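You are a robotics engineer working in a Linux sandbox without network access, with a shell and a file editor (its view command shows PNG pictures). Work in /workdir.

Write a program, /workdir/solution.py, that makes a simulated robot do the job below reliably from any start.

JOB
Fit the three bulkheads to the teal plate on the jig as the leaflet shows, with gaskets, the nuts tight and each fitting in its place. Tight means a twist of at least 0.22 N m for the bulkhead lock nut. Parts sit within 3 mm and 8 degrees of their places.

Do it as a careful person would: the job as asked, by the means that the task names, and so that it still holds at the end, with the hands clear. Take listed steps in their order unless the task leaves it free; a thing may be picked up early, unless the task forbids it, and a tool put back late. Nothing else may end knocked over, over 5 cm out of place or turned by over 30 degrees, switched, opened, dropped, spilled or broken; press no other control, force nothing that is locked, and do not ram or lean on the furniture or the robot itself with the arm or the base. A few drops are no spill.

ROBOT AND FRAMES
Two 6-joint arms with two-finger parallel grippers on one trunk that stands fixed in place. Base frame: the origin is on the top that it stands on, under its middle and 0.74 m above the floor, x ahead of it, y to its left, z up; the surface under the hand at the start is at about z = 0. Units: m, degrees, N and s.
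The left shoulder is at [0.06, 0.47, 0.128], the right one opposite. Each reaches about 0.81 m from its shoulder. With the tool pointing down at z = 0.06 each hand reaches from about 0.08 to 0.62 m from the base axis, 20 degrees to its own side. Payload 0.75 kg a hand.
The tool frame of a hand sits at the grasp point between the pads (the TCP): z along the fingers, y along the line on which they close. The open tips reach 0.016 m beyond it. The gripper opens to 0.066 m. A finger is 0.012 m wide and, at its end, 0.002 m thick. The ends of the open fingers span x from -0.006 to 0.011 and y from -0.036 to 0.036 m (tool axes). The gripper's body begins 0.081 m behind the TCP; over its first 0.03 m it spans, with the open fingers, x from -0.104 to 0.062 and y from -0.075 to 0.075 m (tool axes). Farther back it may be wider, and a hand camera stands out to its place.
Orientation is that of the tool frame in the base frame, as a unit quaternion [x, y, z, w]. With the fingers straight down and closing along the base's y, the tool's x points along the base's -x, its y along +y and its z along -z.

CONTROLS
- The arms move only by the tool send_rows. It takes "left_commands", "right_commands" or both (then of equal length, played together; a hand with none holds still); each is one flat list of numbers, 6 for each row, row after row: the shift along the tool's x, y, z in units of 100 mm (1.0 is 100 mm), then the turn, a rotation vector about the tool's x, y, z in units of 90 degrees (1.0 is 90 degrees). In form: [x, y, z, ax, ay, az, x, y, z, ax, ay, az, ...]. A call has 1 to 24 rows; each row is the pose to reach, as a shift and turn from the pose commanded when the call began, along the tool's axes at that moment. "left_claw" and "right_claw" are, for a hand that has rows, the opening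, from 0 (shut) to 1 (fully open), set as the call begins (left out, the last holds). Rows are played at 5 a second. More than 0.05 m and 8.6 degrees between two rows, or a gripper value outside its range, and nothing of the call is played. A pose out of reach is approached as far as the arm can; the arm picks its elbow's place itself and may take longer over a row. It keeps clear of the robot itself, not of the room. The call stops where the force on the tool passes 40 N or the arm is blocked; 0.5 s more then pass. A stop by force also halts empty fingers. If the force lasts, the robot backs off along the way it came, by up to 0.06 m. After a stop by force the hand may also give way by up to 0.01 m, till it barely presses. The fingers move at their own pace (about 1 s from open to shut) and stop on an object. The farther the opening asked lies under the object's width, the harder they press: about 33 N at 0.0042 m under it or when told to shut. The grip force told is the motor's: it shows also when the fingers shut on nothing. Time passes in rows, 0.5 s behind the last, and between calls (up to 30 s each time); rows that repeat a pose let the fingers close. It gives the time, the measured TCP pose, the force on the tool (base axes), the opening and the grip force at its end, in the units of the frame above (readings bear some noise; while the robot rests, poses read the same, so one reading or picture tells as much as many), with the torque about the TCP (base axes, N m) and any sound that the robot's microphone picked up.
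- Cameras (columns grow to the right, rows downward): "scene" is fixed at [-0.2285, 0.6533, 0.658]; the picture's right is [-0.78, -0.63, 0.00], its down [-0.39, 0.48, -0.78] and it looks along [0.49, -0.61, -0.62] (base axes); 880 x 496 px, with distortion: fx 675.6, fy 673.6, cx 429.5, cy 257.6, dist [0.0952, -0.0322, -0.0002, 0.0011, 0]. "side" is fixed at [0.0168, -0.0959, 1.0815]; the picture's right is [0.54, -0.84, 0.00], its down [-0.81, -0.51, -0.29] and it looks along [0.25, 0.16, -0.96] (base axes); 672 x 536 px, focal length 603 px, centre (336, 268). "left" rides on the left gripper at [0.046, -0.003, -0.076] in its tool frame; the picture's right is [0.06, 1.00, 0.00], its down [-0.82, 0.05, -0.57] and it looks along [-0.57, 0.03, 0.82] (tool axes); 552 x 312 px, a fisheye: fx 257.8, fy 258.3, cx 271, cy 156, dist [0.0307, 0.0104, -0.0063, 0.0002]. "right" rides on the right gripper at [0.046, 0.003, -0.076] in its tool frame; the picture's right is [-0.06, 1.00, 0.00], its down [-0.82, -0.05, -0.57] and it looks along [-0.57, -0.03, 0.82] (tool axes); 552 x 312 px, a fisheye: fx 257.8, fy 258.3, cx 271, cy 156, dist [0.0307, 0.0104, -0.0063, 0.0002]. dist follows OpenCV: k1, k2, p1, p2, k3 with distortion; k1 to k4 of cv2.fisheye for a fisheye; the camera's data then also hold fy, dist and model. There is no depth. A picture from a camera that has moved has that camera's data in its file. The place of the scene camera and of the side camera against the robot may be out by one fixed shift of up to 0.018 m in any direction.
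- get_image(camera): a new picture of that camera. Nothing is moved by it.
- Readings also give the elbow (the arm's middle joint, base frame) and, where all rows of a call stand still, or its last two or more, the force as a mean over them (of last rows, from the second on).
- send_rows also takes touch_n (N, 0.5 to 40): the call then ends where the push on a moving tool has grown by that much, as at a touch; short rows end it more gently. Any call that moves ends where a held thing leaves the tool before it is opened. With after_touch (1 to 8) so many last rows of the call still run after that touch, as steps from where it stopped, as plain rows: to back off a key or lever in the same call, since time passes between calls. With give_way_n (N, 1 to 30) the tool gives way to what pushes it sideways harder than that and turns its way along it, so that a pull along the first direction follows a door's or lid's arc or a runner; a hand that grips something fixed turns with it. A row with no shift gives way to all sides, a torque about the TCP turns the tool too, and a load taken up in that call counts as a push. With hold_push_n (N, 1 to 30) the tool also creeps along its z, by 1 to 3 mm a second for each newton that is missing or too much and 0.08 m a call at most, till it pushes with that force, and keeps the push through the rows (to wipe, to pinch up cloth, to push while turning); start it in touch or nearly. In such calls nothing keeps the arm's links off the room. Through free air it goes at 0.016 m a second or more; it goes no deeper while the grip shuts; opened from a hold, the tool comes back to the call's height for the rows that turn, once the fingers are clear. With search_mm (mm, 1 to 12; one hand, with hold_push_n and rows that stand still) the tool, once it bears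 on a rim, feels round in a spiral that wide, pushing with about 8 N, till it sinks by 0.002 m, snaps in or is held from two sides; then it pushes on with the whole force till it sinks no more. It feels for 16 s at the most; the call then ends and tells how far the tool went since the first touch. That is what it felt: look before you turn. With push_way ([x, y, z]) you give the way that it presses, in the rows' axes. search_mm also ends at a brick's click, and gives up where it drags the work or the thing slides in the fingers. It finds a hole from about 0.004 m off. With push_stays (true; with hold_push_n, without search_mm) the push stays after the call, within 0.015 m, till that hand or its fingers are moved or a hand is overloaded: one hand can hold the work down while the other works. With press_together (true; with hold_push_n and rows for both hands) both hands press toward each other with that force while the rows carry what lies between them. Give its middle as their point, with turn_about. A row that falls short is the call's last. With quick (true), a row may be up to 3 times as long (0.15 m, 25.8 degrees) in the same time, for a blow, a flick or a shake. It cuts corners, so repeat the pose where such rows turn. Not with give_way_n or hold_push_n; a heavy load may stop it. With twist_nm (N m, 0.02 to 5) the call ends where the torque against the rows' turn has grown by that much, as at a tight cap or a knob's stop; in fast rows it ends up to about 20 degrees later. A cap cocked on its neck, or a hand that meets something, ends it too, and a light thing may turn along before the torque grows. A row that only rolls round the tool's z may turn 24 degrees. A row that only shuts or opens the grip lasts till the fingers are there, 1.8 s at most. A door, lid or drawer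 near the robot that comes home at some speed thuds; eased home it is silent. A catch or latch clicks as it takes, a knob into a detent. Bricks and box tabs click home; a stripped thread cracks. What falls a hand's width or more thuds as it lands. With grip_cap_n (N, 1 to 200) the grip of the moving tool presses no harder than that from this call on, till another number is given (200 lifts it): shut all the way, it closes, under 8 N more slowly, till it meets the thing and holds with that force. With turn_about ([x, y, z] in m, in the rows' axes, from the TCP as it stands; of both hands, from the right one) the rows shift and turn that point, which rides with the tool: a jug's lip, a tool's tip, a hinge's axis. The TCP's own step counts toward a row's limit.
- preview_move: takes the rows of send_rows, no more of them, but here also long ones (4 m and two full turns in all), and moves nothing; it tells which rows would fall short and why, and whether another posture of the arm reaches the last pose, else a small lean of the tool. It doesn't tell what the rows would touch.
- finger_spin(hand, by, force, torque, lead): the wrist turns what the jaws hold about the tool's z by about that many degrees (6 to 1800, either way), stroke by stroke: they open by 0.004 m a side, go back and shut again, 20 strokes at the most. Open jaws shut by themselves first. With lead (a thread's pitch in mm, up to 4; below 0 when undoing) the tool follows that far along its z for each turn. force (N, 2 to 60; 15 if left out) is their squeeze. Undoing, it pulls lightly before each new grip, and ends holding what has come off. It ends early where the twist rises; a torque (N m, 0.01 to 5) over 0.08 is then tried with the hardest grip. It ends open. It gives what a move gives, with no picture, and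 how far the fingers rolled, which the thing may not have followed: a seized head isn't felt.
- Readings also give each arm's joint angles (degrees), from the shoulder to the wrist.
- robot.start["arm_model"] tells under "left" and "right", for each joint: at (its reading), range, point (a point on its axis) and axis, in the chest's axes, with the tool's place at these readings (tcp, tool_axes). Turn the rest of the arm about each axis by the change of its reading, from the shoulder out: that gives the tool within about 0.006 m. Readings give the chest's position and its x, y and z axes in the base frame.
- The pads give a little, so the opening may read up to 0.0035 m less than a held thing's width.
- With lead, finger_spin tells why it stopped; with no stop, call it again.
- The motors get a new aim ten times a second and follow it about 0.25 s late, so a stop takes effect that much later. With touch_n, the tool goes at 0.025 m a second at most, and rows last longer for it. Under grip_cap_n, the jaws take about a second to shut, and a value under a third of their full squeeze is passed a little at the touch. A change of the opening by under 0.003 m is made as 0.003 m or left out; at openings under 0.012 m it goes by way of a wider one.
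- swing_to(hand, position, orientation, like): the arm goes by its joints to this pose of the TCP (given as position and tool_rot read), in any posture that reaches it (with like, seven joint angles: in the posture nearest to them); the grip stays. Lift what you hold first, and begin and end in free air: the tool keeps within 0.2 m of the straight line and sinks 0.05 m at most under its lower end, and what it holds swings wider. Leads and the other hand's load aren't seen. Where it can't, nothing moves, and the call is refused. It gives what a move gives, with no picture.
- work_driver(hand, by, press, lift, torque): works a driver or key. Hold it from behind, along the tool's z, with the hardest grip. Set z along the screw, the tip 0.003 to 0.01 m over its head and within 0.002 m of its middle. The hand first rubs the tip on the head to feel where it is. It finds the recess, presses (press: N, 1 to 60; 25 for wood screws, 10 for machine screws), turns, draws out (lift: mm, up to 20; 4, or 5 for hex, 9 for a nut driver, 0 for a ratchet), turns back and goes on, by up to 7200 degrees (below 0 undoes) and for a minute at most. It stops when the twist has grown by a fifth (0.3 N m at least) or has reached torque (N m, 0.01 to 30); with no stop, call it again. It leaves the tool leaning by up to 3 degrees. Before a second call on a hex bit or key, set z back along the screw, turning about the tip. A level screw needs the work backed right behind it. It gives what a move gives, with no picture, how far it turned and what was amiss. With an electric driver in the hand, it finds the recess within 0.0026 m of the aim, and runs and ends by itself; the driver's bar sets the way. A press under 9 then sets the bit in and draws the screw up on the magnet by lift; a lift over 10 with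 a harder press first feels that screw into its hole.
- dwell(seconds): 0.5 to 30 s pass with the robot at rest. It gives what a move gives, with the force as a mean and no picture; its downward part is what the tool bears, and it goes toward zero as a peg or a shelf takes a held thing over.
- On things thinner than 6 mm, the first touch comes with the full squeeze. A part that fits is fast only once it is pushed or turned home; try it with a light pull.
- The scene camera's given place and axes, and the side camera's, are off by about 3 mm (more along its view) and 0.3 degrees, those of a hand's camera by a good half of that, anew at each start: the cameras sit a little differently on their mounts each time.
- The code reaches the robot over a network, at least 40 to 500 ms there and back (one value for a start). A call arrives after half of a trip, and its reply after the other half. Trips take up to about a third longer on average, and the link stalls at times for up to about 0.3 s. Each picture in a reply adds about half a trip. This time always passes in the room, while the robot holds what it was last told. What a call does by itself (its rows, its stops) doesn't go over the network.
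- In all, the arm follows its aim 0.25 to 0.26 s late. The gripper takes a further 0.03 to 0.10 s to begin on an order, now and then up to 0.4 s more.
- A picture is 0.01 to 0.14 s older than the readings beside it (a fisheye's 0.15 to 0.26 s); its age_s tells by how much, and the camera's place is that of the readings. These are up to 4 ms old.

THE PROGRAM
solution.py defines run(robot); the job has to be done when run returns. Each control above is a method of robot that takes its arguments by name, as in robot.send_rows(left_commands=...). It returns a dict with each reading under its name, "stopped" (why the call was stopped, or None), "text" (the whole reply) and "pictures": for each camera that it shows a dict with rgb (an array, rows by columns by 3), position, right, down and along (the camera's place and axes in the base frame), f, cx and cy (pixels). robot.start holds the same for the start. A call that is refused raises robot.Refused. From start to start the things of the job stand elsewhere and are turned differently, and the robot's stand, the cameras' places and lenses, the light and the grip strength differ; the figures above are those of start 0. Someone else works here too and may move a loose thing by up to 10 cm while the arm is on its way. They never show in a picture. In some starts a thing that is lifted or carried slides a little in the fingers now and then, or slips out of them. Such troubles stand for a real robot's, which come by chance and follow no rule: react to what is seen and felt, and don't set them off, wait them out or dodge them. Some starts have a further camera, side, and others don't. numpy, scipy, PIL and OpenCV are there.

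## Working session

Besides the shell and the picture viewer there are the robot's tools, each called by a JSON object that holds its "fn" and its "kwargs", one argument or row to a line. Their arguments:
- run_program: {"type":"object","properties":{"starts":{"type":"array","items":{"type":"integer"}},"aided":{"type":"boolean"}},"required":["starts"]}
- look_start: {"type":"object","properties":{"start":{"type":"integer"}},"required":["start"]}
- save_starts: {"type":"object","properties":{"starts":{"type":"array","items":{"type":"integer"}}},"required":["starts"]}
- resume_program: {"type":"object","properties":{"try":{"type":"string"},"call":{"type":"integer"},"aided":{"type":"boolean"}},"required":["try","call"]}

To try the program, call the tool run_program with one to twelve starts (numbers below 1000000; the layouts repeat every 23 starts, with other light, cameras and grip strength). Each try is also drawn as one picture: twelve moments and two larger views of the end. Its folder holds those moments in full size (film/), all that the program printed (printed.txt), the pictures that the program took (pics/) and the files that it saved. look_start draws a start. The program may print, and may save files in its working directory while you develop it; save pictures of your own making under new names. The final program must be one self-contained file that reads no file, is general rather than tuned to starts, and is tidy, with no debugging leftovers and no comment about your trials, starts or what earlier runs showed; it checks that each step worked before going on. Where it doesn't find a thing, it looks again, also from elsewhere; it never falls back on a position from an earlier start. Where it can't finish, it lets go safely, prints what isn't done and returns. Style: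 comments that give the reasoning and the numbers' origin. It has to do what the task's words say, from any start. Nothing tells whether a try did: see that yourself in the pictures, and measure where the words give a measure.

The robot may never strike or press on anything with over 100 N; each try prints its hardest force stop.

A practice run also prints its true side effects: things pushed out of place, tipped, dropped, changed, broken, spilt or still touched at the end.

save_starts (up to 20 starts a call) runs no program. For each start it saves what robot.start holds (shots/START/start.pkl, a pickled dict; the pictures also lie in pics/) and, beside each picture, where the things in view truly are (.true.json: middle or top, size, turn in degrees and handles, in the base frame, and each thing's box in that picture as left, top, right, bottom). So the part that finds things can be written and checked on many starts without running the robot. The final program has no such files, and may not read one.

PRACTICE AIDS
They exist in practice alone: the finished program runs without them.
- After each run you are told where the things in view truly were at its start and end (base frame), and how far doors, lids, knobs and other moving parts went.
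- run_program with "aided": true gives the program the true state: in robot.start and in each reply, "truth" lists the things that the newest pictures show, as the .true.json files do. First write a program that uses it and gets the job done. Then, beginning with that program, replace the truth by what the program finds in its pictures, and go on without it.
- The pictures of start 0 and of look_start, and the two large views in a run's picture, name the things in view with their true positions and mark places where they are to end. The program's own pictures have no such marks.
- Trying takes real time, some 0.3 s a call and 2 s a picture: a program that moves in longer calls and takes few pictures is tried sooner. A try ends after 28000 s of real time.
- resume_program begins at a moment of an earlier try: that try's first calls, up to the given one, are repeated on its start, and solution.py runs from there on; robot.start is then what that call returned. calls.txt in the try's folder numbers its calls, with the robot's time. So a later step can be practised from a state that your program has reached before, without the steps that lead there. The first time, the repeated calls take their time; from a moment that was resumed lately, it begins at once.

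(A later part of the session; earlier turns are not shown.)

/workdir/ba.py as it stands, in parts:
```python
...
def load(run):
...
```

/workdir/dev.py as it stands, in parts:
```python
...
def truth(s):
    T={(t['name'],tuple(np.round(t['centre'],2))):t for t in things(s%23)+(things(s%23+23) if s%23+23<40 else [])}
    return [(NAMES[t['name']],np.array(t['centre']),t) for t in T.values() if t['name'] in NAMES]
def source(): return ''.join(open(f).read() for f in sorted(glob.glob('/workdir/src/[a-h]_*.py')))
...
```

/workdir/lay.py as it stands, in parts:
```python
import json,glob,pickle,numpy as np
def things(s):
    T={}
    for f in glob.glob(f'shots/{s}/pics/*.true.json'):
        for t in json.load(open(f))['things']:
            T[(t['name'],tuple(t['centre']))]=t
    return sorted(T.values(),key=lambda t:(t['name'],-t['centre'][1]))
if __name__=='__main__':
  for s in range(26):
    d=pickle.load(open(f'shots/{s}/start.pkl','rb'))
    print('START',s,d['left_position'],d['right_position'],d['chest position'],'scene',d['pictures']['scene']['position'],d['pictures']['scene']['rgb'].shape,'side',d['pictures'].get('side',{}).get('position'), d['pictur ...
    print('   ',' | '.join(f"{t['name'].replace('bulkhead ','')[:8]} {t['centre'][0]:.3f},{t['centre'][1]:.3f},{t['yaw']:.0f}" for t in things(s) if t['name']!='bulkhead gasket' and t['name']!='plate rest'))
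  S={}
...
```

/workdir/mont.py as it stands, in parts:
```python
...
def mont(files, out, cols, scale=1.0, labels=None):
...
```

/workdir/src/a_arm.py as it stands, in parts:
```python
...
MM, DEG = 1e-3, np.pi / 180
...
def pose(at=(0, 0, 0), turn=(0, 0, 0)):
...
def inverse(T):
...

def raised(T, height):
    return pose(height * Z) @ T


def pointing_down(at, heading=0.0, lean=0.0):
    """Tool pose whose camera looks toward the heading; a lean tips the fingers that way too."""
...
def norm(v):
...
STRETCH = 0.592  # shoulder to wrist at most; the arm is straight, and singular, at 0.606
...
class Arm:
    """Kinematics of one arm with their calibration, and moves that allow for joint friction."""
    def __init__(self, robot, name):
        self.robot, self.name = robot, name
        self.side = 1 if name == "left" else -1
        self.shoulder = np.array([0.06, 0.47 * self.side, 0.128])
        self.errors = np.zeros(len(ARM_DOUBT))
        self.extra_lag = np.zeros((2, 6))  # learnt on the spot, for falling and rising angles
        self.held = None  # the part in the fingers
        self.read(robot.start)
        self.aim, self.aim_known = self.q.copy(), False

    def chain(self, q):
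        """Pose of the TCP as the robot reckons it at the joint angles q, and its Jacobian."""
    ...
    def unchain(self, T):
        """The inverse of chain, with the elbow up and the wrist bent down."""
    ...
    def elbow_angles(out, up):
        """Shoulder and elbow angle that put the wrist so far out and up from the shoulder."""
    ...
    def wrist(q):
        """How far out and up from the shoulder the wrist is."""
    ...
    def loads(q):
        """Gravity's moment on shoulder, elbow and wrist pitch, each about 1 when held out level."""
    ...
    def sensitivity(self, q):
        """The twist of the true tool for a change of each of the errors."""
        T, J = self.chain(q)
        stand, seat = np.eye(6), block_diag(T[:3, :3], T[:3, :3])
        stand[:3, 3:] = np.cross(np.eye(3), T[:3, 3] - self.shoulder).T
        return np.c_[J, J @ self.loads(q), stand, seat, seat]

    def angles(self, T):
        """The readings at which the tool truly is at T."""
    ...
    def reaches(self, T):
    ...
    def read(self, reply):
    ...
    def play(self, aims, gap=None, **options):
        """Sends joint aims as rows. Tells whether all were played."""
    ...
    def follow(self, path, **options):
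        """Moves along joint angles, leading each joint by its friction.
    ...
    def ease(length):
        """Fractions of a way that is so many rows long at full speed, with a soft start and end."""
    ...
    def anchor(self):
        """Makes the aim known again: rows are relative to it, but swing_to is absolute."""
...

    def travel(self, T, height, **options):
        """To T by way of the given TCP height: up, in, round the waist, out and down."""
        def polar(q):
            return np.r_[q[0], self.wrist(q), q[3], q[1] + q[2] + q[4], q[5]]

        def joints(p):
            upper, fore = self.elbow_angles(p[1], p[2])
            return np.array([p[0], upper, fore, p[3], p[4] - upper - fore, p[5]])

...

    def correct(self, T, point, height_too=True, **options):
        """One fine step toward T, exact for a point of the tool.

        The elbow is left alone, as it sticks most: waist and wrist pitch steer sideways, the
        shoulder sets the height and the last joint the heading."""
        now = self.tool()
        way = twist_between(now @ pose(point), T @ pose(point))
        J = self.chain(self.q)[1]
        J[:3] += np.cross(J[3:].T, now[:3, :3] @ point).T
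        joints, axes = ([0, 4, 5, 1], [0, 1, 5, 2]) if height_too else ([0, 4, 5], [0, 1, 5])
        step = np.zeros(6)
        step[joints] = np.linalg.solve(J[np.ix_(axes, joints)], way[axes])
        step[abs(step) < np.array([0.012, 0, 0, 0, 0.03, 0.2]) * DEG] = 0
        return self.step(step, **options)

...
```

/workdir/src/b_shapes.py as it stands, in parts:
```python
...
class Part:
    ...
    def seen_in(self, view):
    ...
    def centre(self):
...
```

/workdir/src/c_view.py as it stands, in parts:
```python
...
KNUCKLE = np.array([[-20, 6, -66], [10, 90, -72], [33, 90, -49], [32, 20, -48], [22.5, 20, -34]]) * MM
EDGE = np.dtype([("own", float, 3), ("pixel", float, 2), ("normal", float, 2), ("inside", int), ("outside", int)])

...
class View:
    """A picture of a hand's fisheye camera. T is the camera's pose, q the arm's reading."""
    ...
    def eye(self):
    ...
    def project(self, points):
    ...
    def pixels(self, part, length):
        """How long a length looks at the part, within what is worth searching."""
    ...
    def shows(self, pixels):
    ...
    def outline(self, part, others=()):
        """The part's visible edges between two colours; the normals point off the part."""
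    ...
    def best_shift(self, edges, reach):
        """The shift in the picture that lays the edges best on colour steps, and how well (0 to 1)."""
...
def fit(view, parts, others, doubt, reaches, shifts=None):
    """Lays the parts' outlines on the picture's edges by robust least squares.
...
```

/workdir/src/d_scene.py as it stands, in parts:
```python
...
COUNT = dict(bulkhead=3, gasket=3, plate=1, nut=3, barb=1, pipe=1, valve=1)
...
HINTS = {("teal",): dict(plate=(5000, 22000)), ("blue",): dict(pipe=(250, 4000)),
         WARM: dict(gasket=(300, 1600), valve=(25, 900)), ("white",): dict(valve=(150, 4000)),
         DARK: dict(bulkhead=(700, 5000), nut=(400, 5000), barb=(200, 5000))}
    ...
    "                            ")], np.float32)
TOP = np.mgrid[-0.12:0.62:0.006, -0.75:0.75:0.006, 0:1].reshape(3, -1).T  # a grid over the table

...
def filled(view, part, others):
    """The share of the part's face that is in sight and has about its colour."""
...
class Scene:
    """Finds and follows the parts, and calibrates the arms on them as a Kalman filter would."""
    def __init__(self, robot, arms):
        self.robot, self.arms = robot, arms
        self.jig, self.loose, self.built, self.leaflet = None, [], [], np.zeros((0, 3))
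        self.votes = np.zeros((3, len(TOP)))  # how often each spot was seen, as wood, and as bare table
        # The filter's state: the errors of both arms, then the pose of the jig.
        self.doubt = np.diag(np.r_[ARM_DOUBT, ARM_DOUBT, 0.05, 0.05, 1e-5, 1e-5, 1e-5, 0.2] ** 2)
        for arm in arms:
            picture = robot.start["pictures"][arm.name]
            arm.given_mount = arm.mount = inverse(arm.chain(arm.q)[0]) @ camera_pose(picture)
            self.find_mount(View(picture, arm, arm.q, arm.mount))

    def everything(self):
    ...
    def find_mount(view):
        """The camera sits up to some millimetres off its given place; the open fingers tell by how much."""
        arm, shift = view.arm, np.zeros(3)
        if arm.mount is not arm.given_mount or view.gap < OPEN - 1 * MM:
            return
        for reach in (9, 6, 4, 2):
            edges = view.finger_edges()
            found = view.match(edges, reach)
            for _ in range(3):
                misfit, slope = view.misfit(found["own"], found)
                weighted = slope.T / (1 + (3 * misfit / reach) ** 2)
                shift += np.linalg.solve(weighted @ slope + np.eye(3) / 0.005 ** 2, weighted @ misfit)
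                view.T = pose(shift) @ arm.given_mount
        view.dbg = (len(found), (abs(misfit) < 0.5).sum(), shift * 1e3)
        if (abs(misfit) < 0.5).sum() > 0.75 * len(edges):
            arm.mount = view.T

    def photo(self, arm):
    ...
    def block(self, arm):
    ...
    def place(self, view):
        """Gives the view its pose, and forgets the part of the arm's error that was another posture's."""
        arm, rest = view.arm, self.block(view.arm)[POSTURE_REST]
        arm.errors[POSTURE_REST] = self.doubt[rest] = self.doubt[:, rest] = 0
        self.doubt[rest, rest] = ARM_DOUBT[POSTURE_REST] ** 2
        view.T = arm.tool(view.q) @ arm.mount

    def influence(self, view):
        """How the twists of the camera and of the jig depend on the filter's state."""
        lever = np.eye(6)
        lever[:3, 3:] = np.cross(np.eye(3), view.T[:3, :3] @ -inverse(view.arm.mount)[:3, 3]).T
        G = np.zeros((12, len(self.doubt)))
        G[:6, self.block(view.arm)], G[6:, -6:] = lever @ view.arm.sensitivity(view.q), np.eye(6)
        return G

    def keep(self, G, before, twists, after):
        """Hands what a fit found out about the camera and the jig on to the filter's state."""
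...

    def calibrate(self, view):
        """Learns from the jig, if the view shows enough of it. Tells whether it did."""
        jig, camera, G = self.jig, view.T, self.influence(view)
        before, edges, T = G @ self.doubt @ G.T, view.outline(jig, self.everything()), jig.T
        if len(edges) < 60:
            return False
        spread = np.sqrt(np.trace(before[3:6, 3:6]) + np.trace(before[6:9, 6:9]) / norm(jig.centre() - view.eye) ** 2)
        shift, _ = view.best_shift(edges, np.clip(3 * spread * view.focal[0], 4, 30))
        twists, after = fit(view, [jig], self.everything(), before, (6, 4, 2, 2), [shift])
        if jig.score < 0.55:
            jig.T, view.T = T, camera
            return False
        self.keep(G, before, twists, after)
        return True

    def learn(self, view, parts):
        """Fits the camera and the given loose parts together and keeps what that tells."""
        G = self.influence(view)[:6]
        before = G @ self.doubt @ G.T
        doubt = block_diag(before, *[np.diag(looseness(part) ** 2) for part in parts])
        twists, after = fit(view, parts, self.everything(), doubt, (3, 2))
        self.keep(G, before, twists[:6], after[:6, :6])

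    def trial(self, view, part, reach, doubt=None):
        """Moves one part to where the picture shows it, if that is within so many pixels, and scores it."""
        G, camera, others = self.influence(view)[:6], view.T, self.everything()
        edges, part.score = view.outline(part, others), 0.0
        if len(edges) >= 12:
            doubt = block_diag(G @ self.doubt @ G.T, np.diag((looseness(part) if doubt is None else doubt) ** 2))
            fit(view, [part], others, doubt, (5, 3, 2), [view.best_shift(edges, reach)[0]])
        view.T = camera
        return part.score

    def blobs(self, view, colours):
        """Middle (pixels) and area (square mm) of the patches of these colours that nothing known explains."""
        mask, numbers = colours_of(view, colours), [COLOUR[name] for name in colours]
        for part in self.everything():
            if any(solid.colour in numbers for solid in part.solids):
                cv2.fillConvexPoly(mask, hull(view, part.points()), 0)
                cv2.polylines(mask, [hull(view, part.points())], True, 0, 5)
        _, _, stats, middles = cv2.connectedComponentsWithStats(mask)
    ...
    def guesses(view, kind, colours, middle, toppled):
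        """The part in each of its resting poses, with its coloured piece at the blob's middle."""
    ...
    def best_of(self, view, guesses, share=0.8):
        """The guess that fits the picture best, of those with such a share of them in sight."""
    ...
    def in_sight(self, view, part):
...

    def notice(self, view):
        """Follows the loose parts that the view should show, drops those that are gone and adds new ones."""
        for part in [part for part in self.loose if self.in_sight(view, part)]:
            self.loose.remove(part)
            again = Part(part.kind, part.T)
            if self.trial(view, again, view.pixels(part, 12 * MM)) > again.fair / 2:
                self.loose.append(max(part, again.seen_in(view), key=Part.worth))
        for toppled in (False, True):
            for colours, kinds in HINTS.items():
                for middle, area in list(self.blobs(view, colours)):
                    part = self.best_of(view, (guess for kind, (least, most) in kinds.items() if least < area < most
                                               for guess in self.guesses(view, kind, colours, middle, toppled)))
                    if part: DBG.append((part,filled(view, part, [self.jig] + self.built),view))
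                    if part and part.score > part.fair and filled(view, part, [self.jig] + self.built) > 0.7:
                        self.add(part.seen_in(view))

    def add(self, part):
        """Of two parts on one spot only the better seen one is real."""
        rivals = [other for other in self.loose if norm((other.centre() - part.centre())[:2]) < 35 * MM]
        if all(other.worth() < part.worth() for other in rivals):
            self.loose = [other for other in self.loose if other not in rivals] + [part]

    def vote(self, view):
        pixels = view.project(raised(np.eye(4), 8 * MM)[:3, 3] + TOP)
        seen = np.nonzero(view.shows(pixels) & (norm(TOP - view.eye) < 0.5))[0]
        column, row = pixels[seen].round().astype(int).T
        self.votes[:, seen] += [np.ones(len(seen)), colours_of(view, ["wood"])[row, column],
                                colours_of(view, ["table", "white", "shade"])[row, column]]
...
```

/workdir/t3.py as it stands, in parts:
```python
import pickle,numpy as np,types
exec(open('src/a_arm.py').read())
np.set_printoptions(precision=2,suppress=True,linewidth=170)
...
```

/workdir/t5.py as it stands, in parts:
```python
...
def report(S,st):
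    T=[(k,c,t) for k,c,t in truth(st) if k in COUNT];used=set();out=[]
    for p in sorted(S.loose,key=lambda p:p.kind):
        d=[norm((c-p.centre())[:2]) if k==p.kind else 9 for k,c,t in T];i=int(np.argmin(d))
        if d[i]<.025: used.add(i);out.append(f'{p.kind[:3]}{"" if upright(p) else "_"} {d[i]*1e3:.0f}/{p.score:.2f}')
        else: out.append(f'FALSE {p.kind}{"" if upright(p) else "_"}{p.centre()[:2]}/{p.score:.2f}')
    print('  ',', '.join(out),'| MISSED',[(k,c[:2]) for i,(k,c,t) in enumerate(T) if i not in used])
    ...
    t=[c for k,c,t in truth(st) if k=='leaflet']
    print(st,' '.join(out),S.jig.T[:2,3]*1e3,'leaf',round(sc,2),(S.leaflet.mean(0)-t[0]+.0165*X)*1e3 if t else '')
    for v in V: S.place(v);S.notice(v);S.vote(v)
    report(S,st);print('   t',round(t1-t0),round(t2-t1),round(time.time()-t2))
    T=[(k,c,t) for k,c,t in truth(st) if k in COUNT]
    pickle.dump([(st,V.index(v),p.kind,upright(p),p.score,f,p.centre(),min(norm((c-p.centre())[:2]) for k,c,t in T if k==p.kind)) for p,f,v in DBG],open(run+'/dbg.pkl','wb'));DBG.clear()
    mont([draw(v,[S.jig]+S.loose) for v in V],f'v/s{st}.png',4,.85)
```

View /workdir/v/a.png

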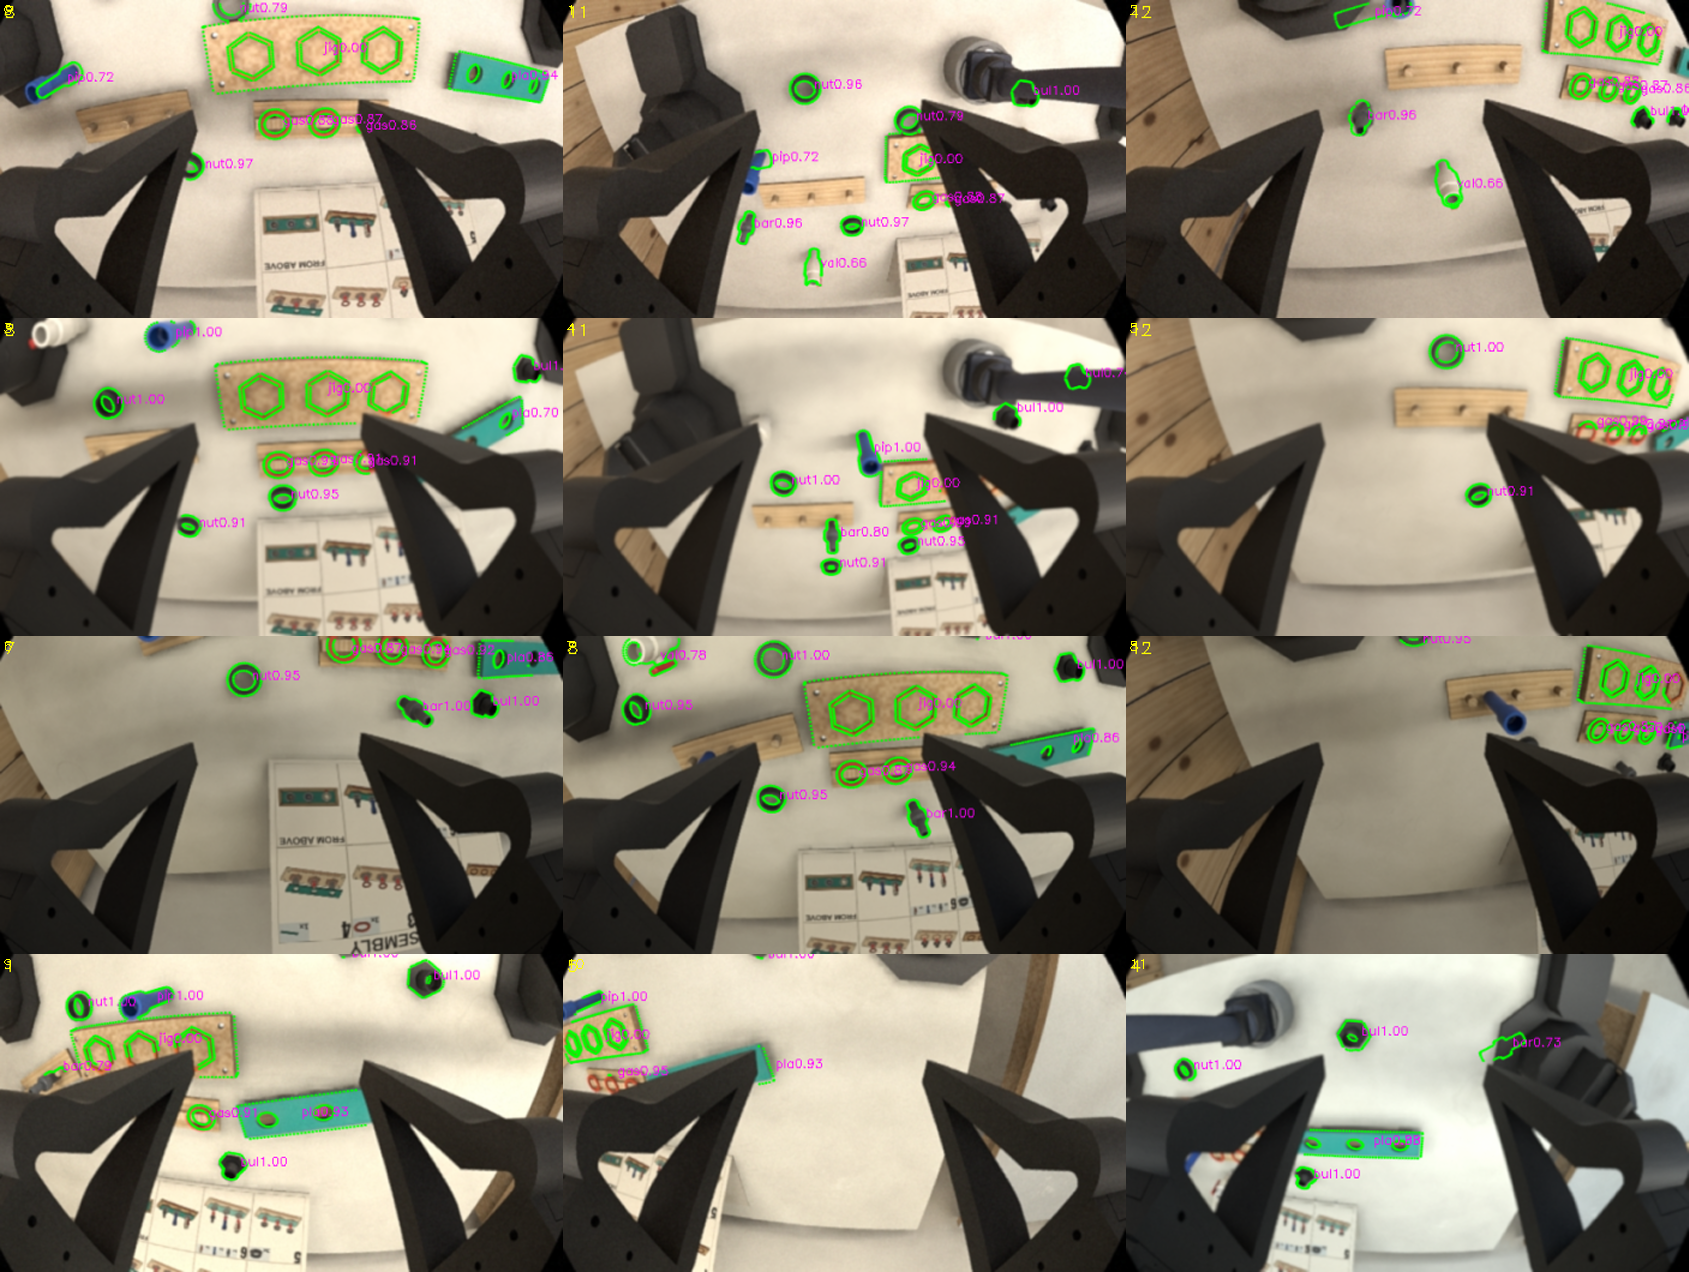

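```bash
cd /workdir && cat > t8.py <<'E'
from dev import *
exec(source())
L=pickle.load(open('runs/010_start1/log.pkl','rb'))
robot=types.SimpleNamespace(start=L[0][2]);a=Arm(robot,'left');S=Scene(robot,[a]);robot.get_image=lambda camera:L[1][2];v=S.photo(a)
G=np.mgrid[-.05:.52:.02,-.02:.66:.02,0:1].reshape(3,-1).T
r=norm((G-a.shoulder)[:,:2]);G=G[(r>.125)&(r<.6)&(norm(G)>.09)&~((G[:,0]<0.0)&(G[:,1]>.36))]
off=np.array([[.025,0,0],[-.025,0,0],[0,.025,0],[0,-.025,0],[.02,0,.095],[-.02,0,.095],[0,.02,.095],[0,-.02,.095]])
C=[]
for x in np.arange(-.06,.42,.04):
  for y in np.arange(.04,.62,.04):
    for hd in range(-150,91,30):
      T=pointing_down([x,y,.26],hd*DEG)
      if not a.reaches(T) or np.hypot(x,y)<.2 or np.hypot(x-.06,y-.47)<.2 or abs(a.unchain(T)[5])>130*DEG: continue
      v.T=T@a.mount;P=G[:,None]+off
      ok=v.shows(v.project(P.reshape(-1,3))).reshape(len(G),-1).all(1)&(norm(G-v.eye)<.45)
      # hidden by the arm's own base or the trunk
      for c,rad,h in((a.shoulder,.08,.2),(np.zeros(3),.055,.12)):
        Q=G[:,None]+(v.eye-G)[:,None]*np.linspace(0,h/v.eye[2],6)[None,:,None];ok&=(norm((Q-c)[...,:2])>rad).all(1)
      C.append(((round(x,2),round(y,2),hd),ok))
M=np.array([c[1] for c in C]);print(len(C),len(G),(M.sum(0)==0).sum())
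f=lambda n:np.array([0,1,1.35,1.45])[np.minimum(n,3)].sum(-1)
for N in(8,):
  ch=[]
  for i in range(N): ch.append(int(f(M[ch].sum(0)+M).argmax()))
  for it in range(5):
    for i in range(N): ch[i]=int(f(M[ch[:i]+ch[i+1:]].sum(0)+M).argmax())
  n=M[ch].sum(0);print(N,[tuple(float(z) for z in C[i][0]) for i in ch],np.bincount(n));print(G[n==0][:,:2].tolist().__len__(),G[n==0][:,:2].T)
E
python t8.py
```

```text
666 794 0
8 [(0.18, 0.16, 60.0), (0.26, 0.44, 30.0), (0.18, 0.24, -120.0), (0.3, 0.2, -60.0), (0.22, 0.2, -90.0), (0.26, 0.52, 60.0), (0.26, 0.48, -120.0), (0.34, 0.44, 30.0)] [ 24 252 403 107   8]
24 [[-0.05 -0.05 -0.05 -0.05 -0.03 -0.03 -0.01  0.09  0.09  0.33  0.33  0.35  0.35  0.37  0.47  0.49  0.49  0.51  0.51  0.51  0.51  0.51  0.51  0.51]
 [ 0.08  0.1   0.12  0.14  0.12  0.14  0.14 -0.02  0.    0.38  0.4   0.36  0.38  0.34  0.14  0.12  0.14  0.1   0.12  0.14  0.16  0.18  0.26  0.64]]
```

```bash
cd /workdir && python - <<'E'
from dev import *
for k,c,t in truth(2):
    if k in('rest','gboard','fboard','plate','barb','pipe','valve','nut'): print(t)
import pickle
d=pickle.load(open('shots/2/start.pkl','rb'));print(d.keys())
E
ls runs/010_start1; cat runs/010_start1/calls.txt | head -5 | cut -c1-200
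```

```text
{'name': 'bulkhead lock nut', 'centre': [-0.017, -0.22, 0.008], 'size': [0.046, 0.046, 0.015], 'yaw': 19.0, 'tilt': 0, 'foot_top_z': [0.0, 0.015]}
{'name': 'bulkhead lock nut', 'centre': [0.221, -0.348, 0.008], 'size': [0.046, 0.046, 0.015], 'yaw': 33.0, 'tilt': 0, 'foot_top_z': [0.0, 0.015], 'box': [-18, 15, 0, 33]}
{'name': 'bulkhead lock nut', 'centre': [0.328, -0.452, 0.008], 'size': [0.046, 0.046, 0.015], 'yaw': 159.0, 'tilt': 0, 'foot_top_z': [0.0, 0.015], 'box': [-29, 75, -9, 103]}
{'name': 'bulkhead plate', 'centre': [0.25, 0.306, 0.024], 'size': [0.25, 0.058, 0.008], 'yaw': -91.0, 'tilt': 0, 'foot_top_z': [0.02, 0.028], 'box': [275, -28, 474, 51]}
{'name': 'drain valve', 'centre': [0.236, -0.269, 0.044], 'size': [0.036, 0.052, 0.088], 'yaw': -11.0, 'tilt': 0, 'foot_top_z': [0.0, 0.088], 'box': [-24, 9, 28, 58]}
{'name': 'gasket board', 'centre': [0.308, -0.004, 0.009], 'size': [0.2, 0.06, 0.017], 'yaw': -92.0, 'tilt': 0, 'foot_top_z': [0.0, 0.017], 'box': [75, 15, 215, 83]}
{'name': 'overflow pipe', 'centre': [0.37, -0.214, 0.056], 'size': [0.029, 0.029, 0.095], 'yaw': -174.0, 'tilt': 0, 'foot_top_z': [0.008, 0.103], 'box': [4, 93, 53, 133]}
{'name': 'plate rest', 'centre': [0.25, 0.306, 0.01], 'size': [0.22, 0.04, 0.02], 'yaw': -91.0, 'tilt': 0, 'foot_top_z': [0.0, 0.02], 'box': [297, -15, 448, 34]}
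{'name': 'return barb', 'centre': [0.392, 0.032, 0.037], 'size': [0.03, 0.03, 0.073], 'yaw': -55.0, 'tilt': 0, 'foot_top_z': [0.0, 0.073]}
{'name': 'fitting board', 'centre': [0.378, -0.248, 0.014], 'size': [0.2, 0.06, 0.028], 'yaw': -111.0, 'tilt': 0, 'foot_top_z': [0.0, 0.028], 'box': [-1, 56, 87, 136]}
dict_keys(['stopped', 'text', 't', 'left_position', 'left_tool_rot', 'left_contact_force', 'left_torque', 'left_finger_gap', 'left_finger_force', 'left_joint angles', 'left_elbow', 'right_position', 'right_tool_rot', 'right_contact_force', 'right_torque', 'right_finger_gap', 'right_finger_force', 'right_joint angles', 'right_elbow', 'chest position', 'chest axes', 'pictures', 'arm_model'])
calls.txt
dbg.pkl
film
film.png
jig.pkl
log.pkl
pics
printed.txt
solution.py
steps.pkl
1 1.6 s send_rows
2 2.8 s swing_to
3 6.6 s send_rows
4 8.2 s send_rows
5 9.4 s swing_to
```

```bash
cd /workdir && python - <<'E'
s=open('src/a_arm.py').read()
a=s.index("    def travel(self, T, height");b=s.index("    def correct(")
s=s[:a]+'''    def route(self, T, height, reach):
        """Joint angles to T in three legs: up to the TCP height, in to the reach and round the waist, and down."""
        def polar(q):
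            return np.r_[q[0], self.wrist(q), q[3], q[1] + q[2] + q[4], q[5]]

        def joints(p):
            upper, fore = self.elbow_angles(p[1], p[2])
            return np.array([p[0], upper, fore, p[3], p[4] - upper - fore, p[5]])

        def leg(*corners):
            path = []
            for a, b in zip(corners, corners[1:]):
                rows = max(abs(b - a) / [0.035 / a[1], 0.035, 0.035, 6 * DEG, 6 * DEG, 9 * DEG])
                path += [joints(a + s * (b - a)) for s in self.ease(rows)] if rows > 0.03 else []
            return path

        def lifted(p, z):
            return np.r_[p[:2], max(p[2], min(p[2] + height - z, np.sqrt(max(STRETCH ** 2 - p[1] ** 2, 0)))), p[3:]]

        ends = [(polar(self.q), self.tool()[2, 3]), (polar(self.angles(T)), T[2, 3])]
        ups = [p[2] + max(height - z, 0) for p, z in ends]
        out = min(ends[0][0][1], ends[1][0][1], np.sqrt(STRETCH ** 2 - max(ups) ** 2), reach)
        first, last = (lifted(p, z) for p, z in ends)
        return (leg(ends[0][0], first),
                leg(first, np.r_[first[0], out, max(ups), first[3:]], np.r_[last[0], out, max(ups), last[3:]], last),
                leg(last, ends[1][0]))

    def travel(self, route, **options):
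        up, over, down = route
        self.extra_lag[:] = 0
        if up and not self.follow(up, **options):
            return False
        if not self.aim_known:
            self.anchor()
        return self.follow(over + down or [self.q], **options)

    def set_gap(self, gap, rows=1, **options):
        return self.play([self.aim] * rows, gap, **options)

'''+s[b:]
s=s.replace("        self.held = None  # the part in the fingers\n","        self.held, self.hold = None, None  # the part in the fingers, and its pose in the tool frame\n")
s=s.replace('''def raised(T, height):''','''def lever(offset):
    """Turns the twist of a body into its twist about a point that lies so far from its origin."""
    L = np.eye(6)
    L[:3, 3:] = np.cross(np.eye(3), offset).T
    return L


def raised(T, height):''')
s=s.replace('''        stand, seat = np.eye(6), block_diag(T[:3, :3], T[:3, :3])
        stand[:3, 3:] = np.cross(np.eye(3), T[:3, 3] - self.shoulder).T
        return np.c_[J, J @ self.loads(q), stand, seat, seat]''','''        seat = block_diag(T[:3, :3], T[:3, :3])
        return np.c_[J, J @ self.loads(q), lever(T[:3, 3] - self.shoulder), seat, seat]''')
s=s.replace('''        J = self.chain(self.q)[1]
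        J[:3] += np.cross(J[3:].T, now[:3, :3] @ point).T
''','''        J = lever(now[:3, :3] @ point) @ self.chain(self.q)[1]
''')
open('src/a_arm.py','w').write(s)

s=open('src/d_scene.py').read()
s=s.replace('''        lever = np.eye(6)
        lever[:3, 3:] = np.cross(np.eye(3), view.T[:3, :3] @ -inverse(view.arm.mount)[:3, 3]).T
        G = np.zeros((12, len(self.doubt)))
        G[:6, self.block(view.arm)], G[6:, -6:] = lever @ view.arm.sensitivity(view.q), np.eye(6)
''','''        G, to_camera = np.zeros((12, len(self.doubt))), lever(view.T[:3, :3] @ -inverse(view.arm.mount)[:3, 3])
        G[:6, self.block(view.arm)], G[6:, -6:] = to_camera @ view.arm.sensitivity(view.q), np.eye(6)
''')
a=s.index("    def calibrate(");b=s.index("    def learn(")
s=s[:a]+'''    def calibrate(self, view):
        """Learns from the jig and from what is built on it, if the view shows enough. Tells whether it did."""
        parts, camera, G = [self.jig] + self.built, view.T, self.influence(view)
        for part in self.built:
            part.T = self.jig.T @ part.seat
        before, poses = G @ self.doubt @ G.T, [part.T for part in parts]
        outlines = [view.outline(part, self.everything()) for part in parts]
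        counts = [len(edges) for edges in outlines]
        if sum(counts) < 60:
            return False
        # The built parts go with the jig, but for their play.
        tied = block_diag(np.eye(6), np.vstack([lever((part.T - self.jig.T)[:3, 3]) for part in parts]))
        doubt = tied @ before @ tied.T + np.diag(np.r_[np.zeros(12), np.tile(PLAY, len(self.built))] ** 2)
        spread = np.sqrt(np.trace(before[3:6, 3:6]) + np.trace(before[6:9, 6:9]) / norm(self.jig.centre() - view.eye) ** 2)
        shift, _ = view.best_shift(np.concatenate(outlines), np.clip(3 * spread * view.focal[0], 4, 30))
        twists, after = fit(view, parts, self.everything(), doubt, (6, 4, 2, 2), [shift] * len(parts))
        view.score = np.average([part.score for part in parts], weights=counts)
        if view.score < 0.5:
            view.T = camera
            for part, T in zip(parts, poses):
                part.T = T
            return False
        self.keep(G, before, twists[:12], after[:12, :12])
        return True

    def in_hand(self, view):
        """Measures how the held part sits in the fingers, and returns its score."""
        arm, part = view.arm, view.arm.held
        tool = view.T @ inverse(arm.mount)
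        part.T, part.score, axes = tool @ arm.hold, 0.0, block_diag(tool[:3, :3], tool[:3, :3])
        # The pads set it sideways; it may slide between them and swivel about the fingertips.
        slack = lever((part.T - tool @ pose(TIPS))[:3, 3]) @ axes * [2 * MM, 0.5 * MM, 2 * MM, 0.7 * DEG, 3 * DEG, 3 * DEG]
        edges = view.outline(part, self.everything())
        if len(edges) >= 12:
            fit(view, [part], self.everything(), block_diag(1e-12 * np.eye(6), slack @ slack.T), (6, 4, 2, 2), [view.best_shift(edges, 12)[0]])
        if part.score > part.fair / 2:
            arm.hold = inverse(tool) @ part.T
        return part.score

'''+s[b:]
s=s.replace('''        view.T = arm.tool(view.q) @ arm.mount

    def influence''','''        view.T = arm.tool(view.q) @ arm.mount
        if arm.held:
            arm.held.T = arm.tool(view.q) @ arm.hold

    def influence''')
s=s.replace('''TOP = np.mgrid''','''PLAY = np.array([1 * MM, 1 * MM, 0.3 * MM, 0.3 * DEG, 0.3 * DEG, 1.5 * DEG])  # of a part in its seat, one sigma
TOP = np.mgrid''')
a=s.index("    def notice(");b=s.index("    def add(")
s=s[:a]+'''    def missing(self):
        kinds = [part.kind for part in self.everything()]
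        return [kind for kind, count in COUNT.items() if kinds.count(kind) < count]

    def notice(self, views):
        """Takes in what pictures show of the loose parts: standing ones first, toppled ones if any are missing."""
        self.confirm(views)
        for toppled in (False, True):
            sought = self.missing() if toppled else COUNT
            for view in views:
                self.place(view)
                for colours, kinds in HINTS.items():
                    for middle, area in list(self.blobs(view, colours)):
                        fitting = [kind for kind, (least, most) in kinds.items() if kind in sought and least < area < most]
                        part = self.best_of(view, (guess for kind in fitting for guess in self.guesses(view, kind, colours, middle, toppled)))
                        if part and part.score > part.fair and filled(view, part, [self.jig] + self.built) > 0.65:
                            self.add(part.seen_in(view))
            self.confirm(views)

    def confirm(self, views):
        """Keeps each loose part that most of the views with it in sight bear out, as the best of them shows it."""
        for part in list(self.loose):
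            found, failed, expected = [], 0, []
            for view in views:
                self.place(view)
                if self.in_sight(view, part):
                    expected.append(view)
            self.loose.remove(part)
            for view in expected:
                again = Part(part.kind, part.T)
                self.place(view)
                if self.trial(view, again, view.pixels(part, 12 * MM)) > 0.6 * again.fair and filled(view, again, []) > 0.5:
                    found.append(again.seen_in(view))
            if 2 * len(found) > len(expected) or not expected:
                self.add(max(found or [part], key=Part.worth))

'''+s[b:]
s=s.replace("found, failed, expected = [], 0, []","found, expected = [], []")
s=s.replace("DBG=[]\n","")
s=s.replace("view.project(raised(np.eye(4), 8 * MM)[:3, 3] + TOP)","view.project(TOP + 8 * MM * Z)")
s=s.replace('''            self.find_mount(View(picture, arm, arm.q, arm.mount))''','''            arm.sight = View(picture, arm, arm.q, arm.mount)  # for working out what a pose would show
            self.find_mount(arm.sight)''')
s=s.replace("        view.dbg = (len(found), (abs(misfit) < 0.5).sum(), shift * 1e3)\n        if (abs(misfit) < 0.5).sum() > 0.75 * len(edges):","        if (abs(misfit) < 0.8).sum() > 0.7 * len(edges):")
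open('src/d_scene.py','w').write(s)
s=open('src/c_view.py').read()
s=s.replace("EDGE = np.dtype","TIPS = np.array([3, 0, 15.5]) * MM  # the middle between the fingertips\nEDGE = np.dtype")
open('src/c_view.py','w').write(s)
s=open('t5.py').read()
s=s.replace("    for v in V: S.place(v);S.notice(v);S.vote(v)\n","    S.notice(V)\n")
a=s.index("    T=[(k,c,t) for k,c,t in truth(st) if k in COUNT]\n    pickle");b=s.index("    mont([draw")
s=s[:a]+s[b:]
s=s.replace("S.jig.T[:2,3]*1e3,","S.jig.T[:2,3]*1e3,[a.mount is not a.given_mount for a in arms],")
open('t5.py','w').write(s)
E
(OMP_NUM_THREADS=1 python t5.py 1 2 3 7 > o1.txt 2>&1 & OMP_NUM_THREADS=1 python t5.py 9 12 15 17 > o2.txt 2>&1; wait); cat o1.txt o2.txt | grep -o "FALSE[^,]*\|MISSED.*\|.*Error.*\|\[True.*\]\|\[False.*\]\| t .*"
```

```text
[True, True] leaf 0.82 [ 5.02  7.17 -0.5 ]
MISSED []
 t 1 1 4
[True, True] leaf 0.75 [-2.61 -4.64 -0.5 ]
MISSED []
 t 2 1 6
[True, True] leaf 0.78 [-0.5 -1.5 -0.5]
MISSED [('valve', array([ 0.07, -0.34]))]
 t 2 1 6
[True, True] leaf 0.74 [10.35 -7.3  -0.5 ]
FALSE barb[0.29 0.2 ]/1.00
MISSED [('gasket', array([ 0.32, -0.14]))]
 t 4 1 4
[True, True] leaf 0.81 [ 8.03 -4.55 -0.5 ]
MISSED []
 t 2 1 5
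[True, True]
MISSED []
 t 2 1 5
[True, True] leaf 0.76 [ 6.29 11.22 -0.5 ]
MISSED []
 t 2 1 5
[True, True] leaf 0.78 [ 0.55  8.56 -0.5 ]
MISSED []
 t 2 1 7
```

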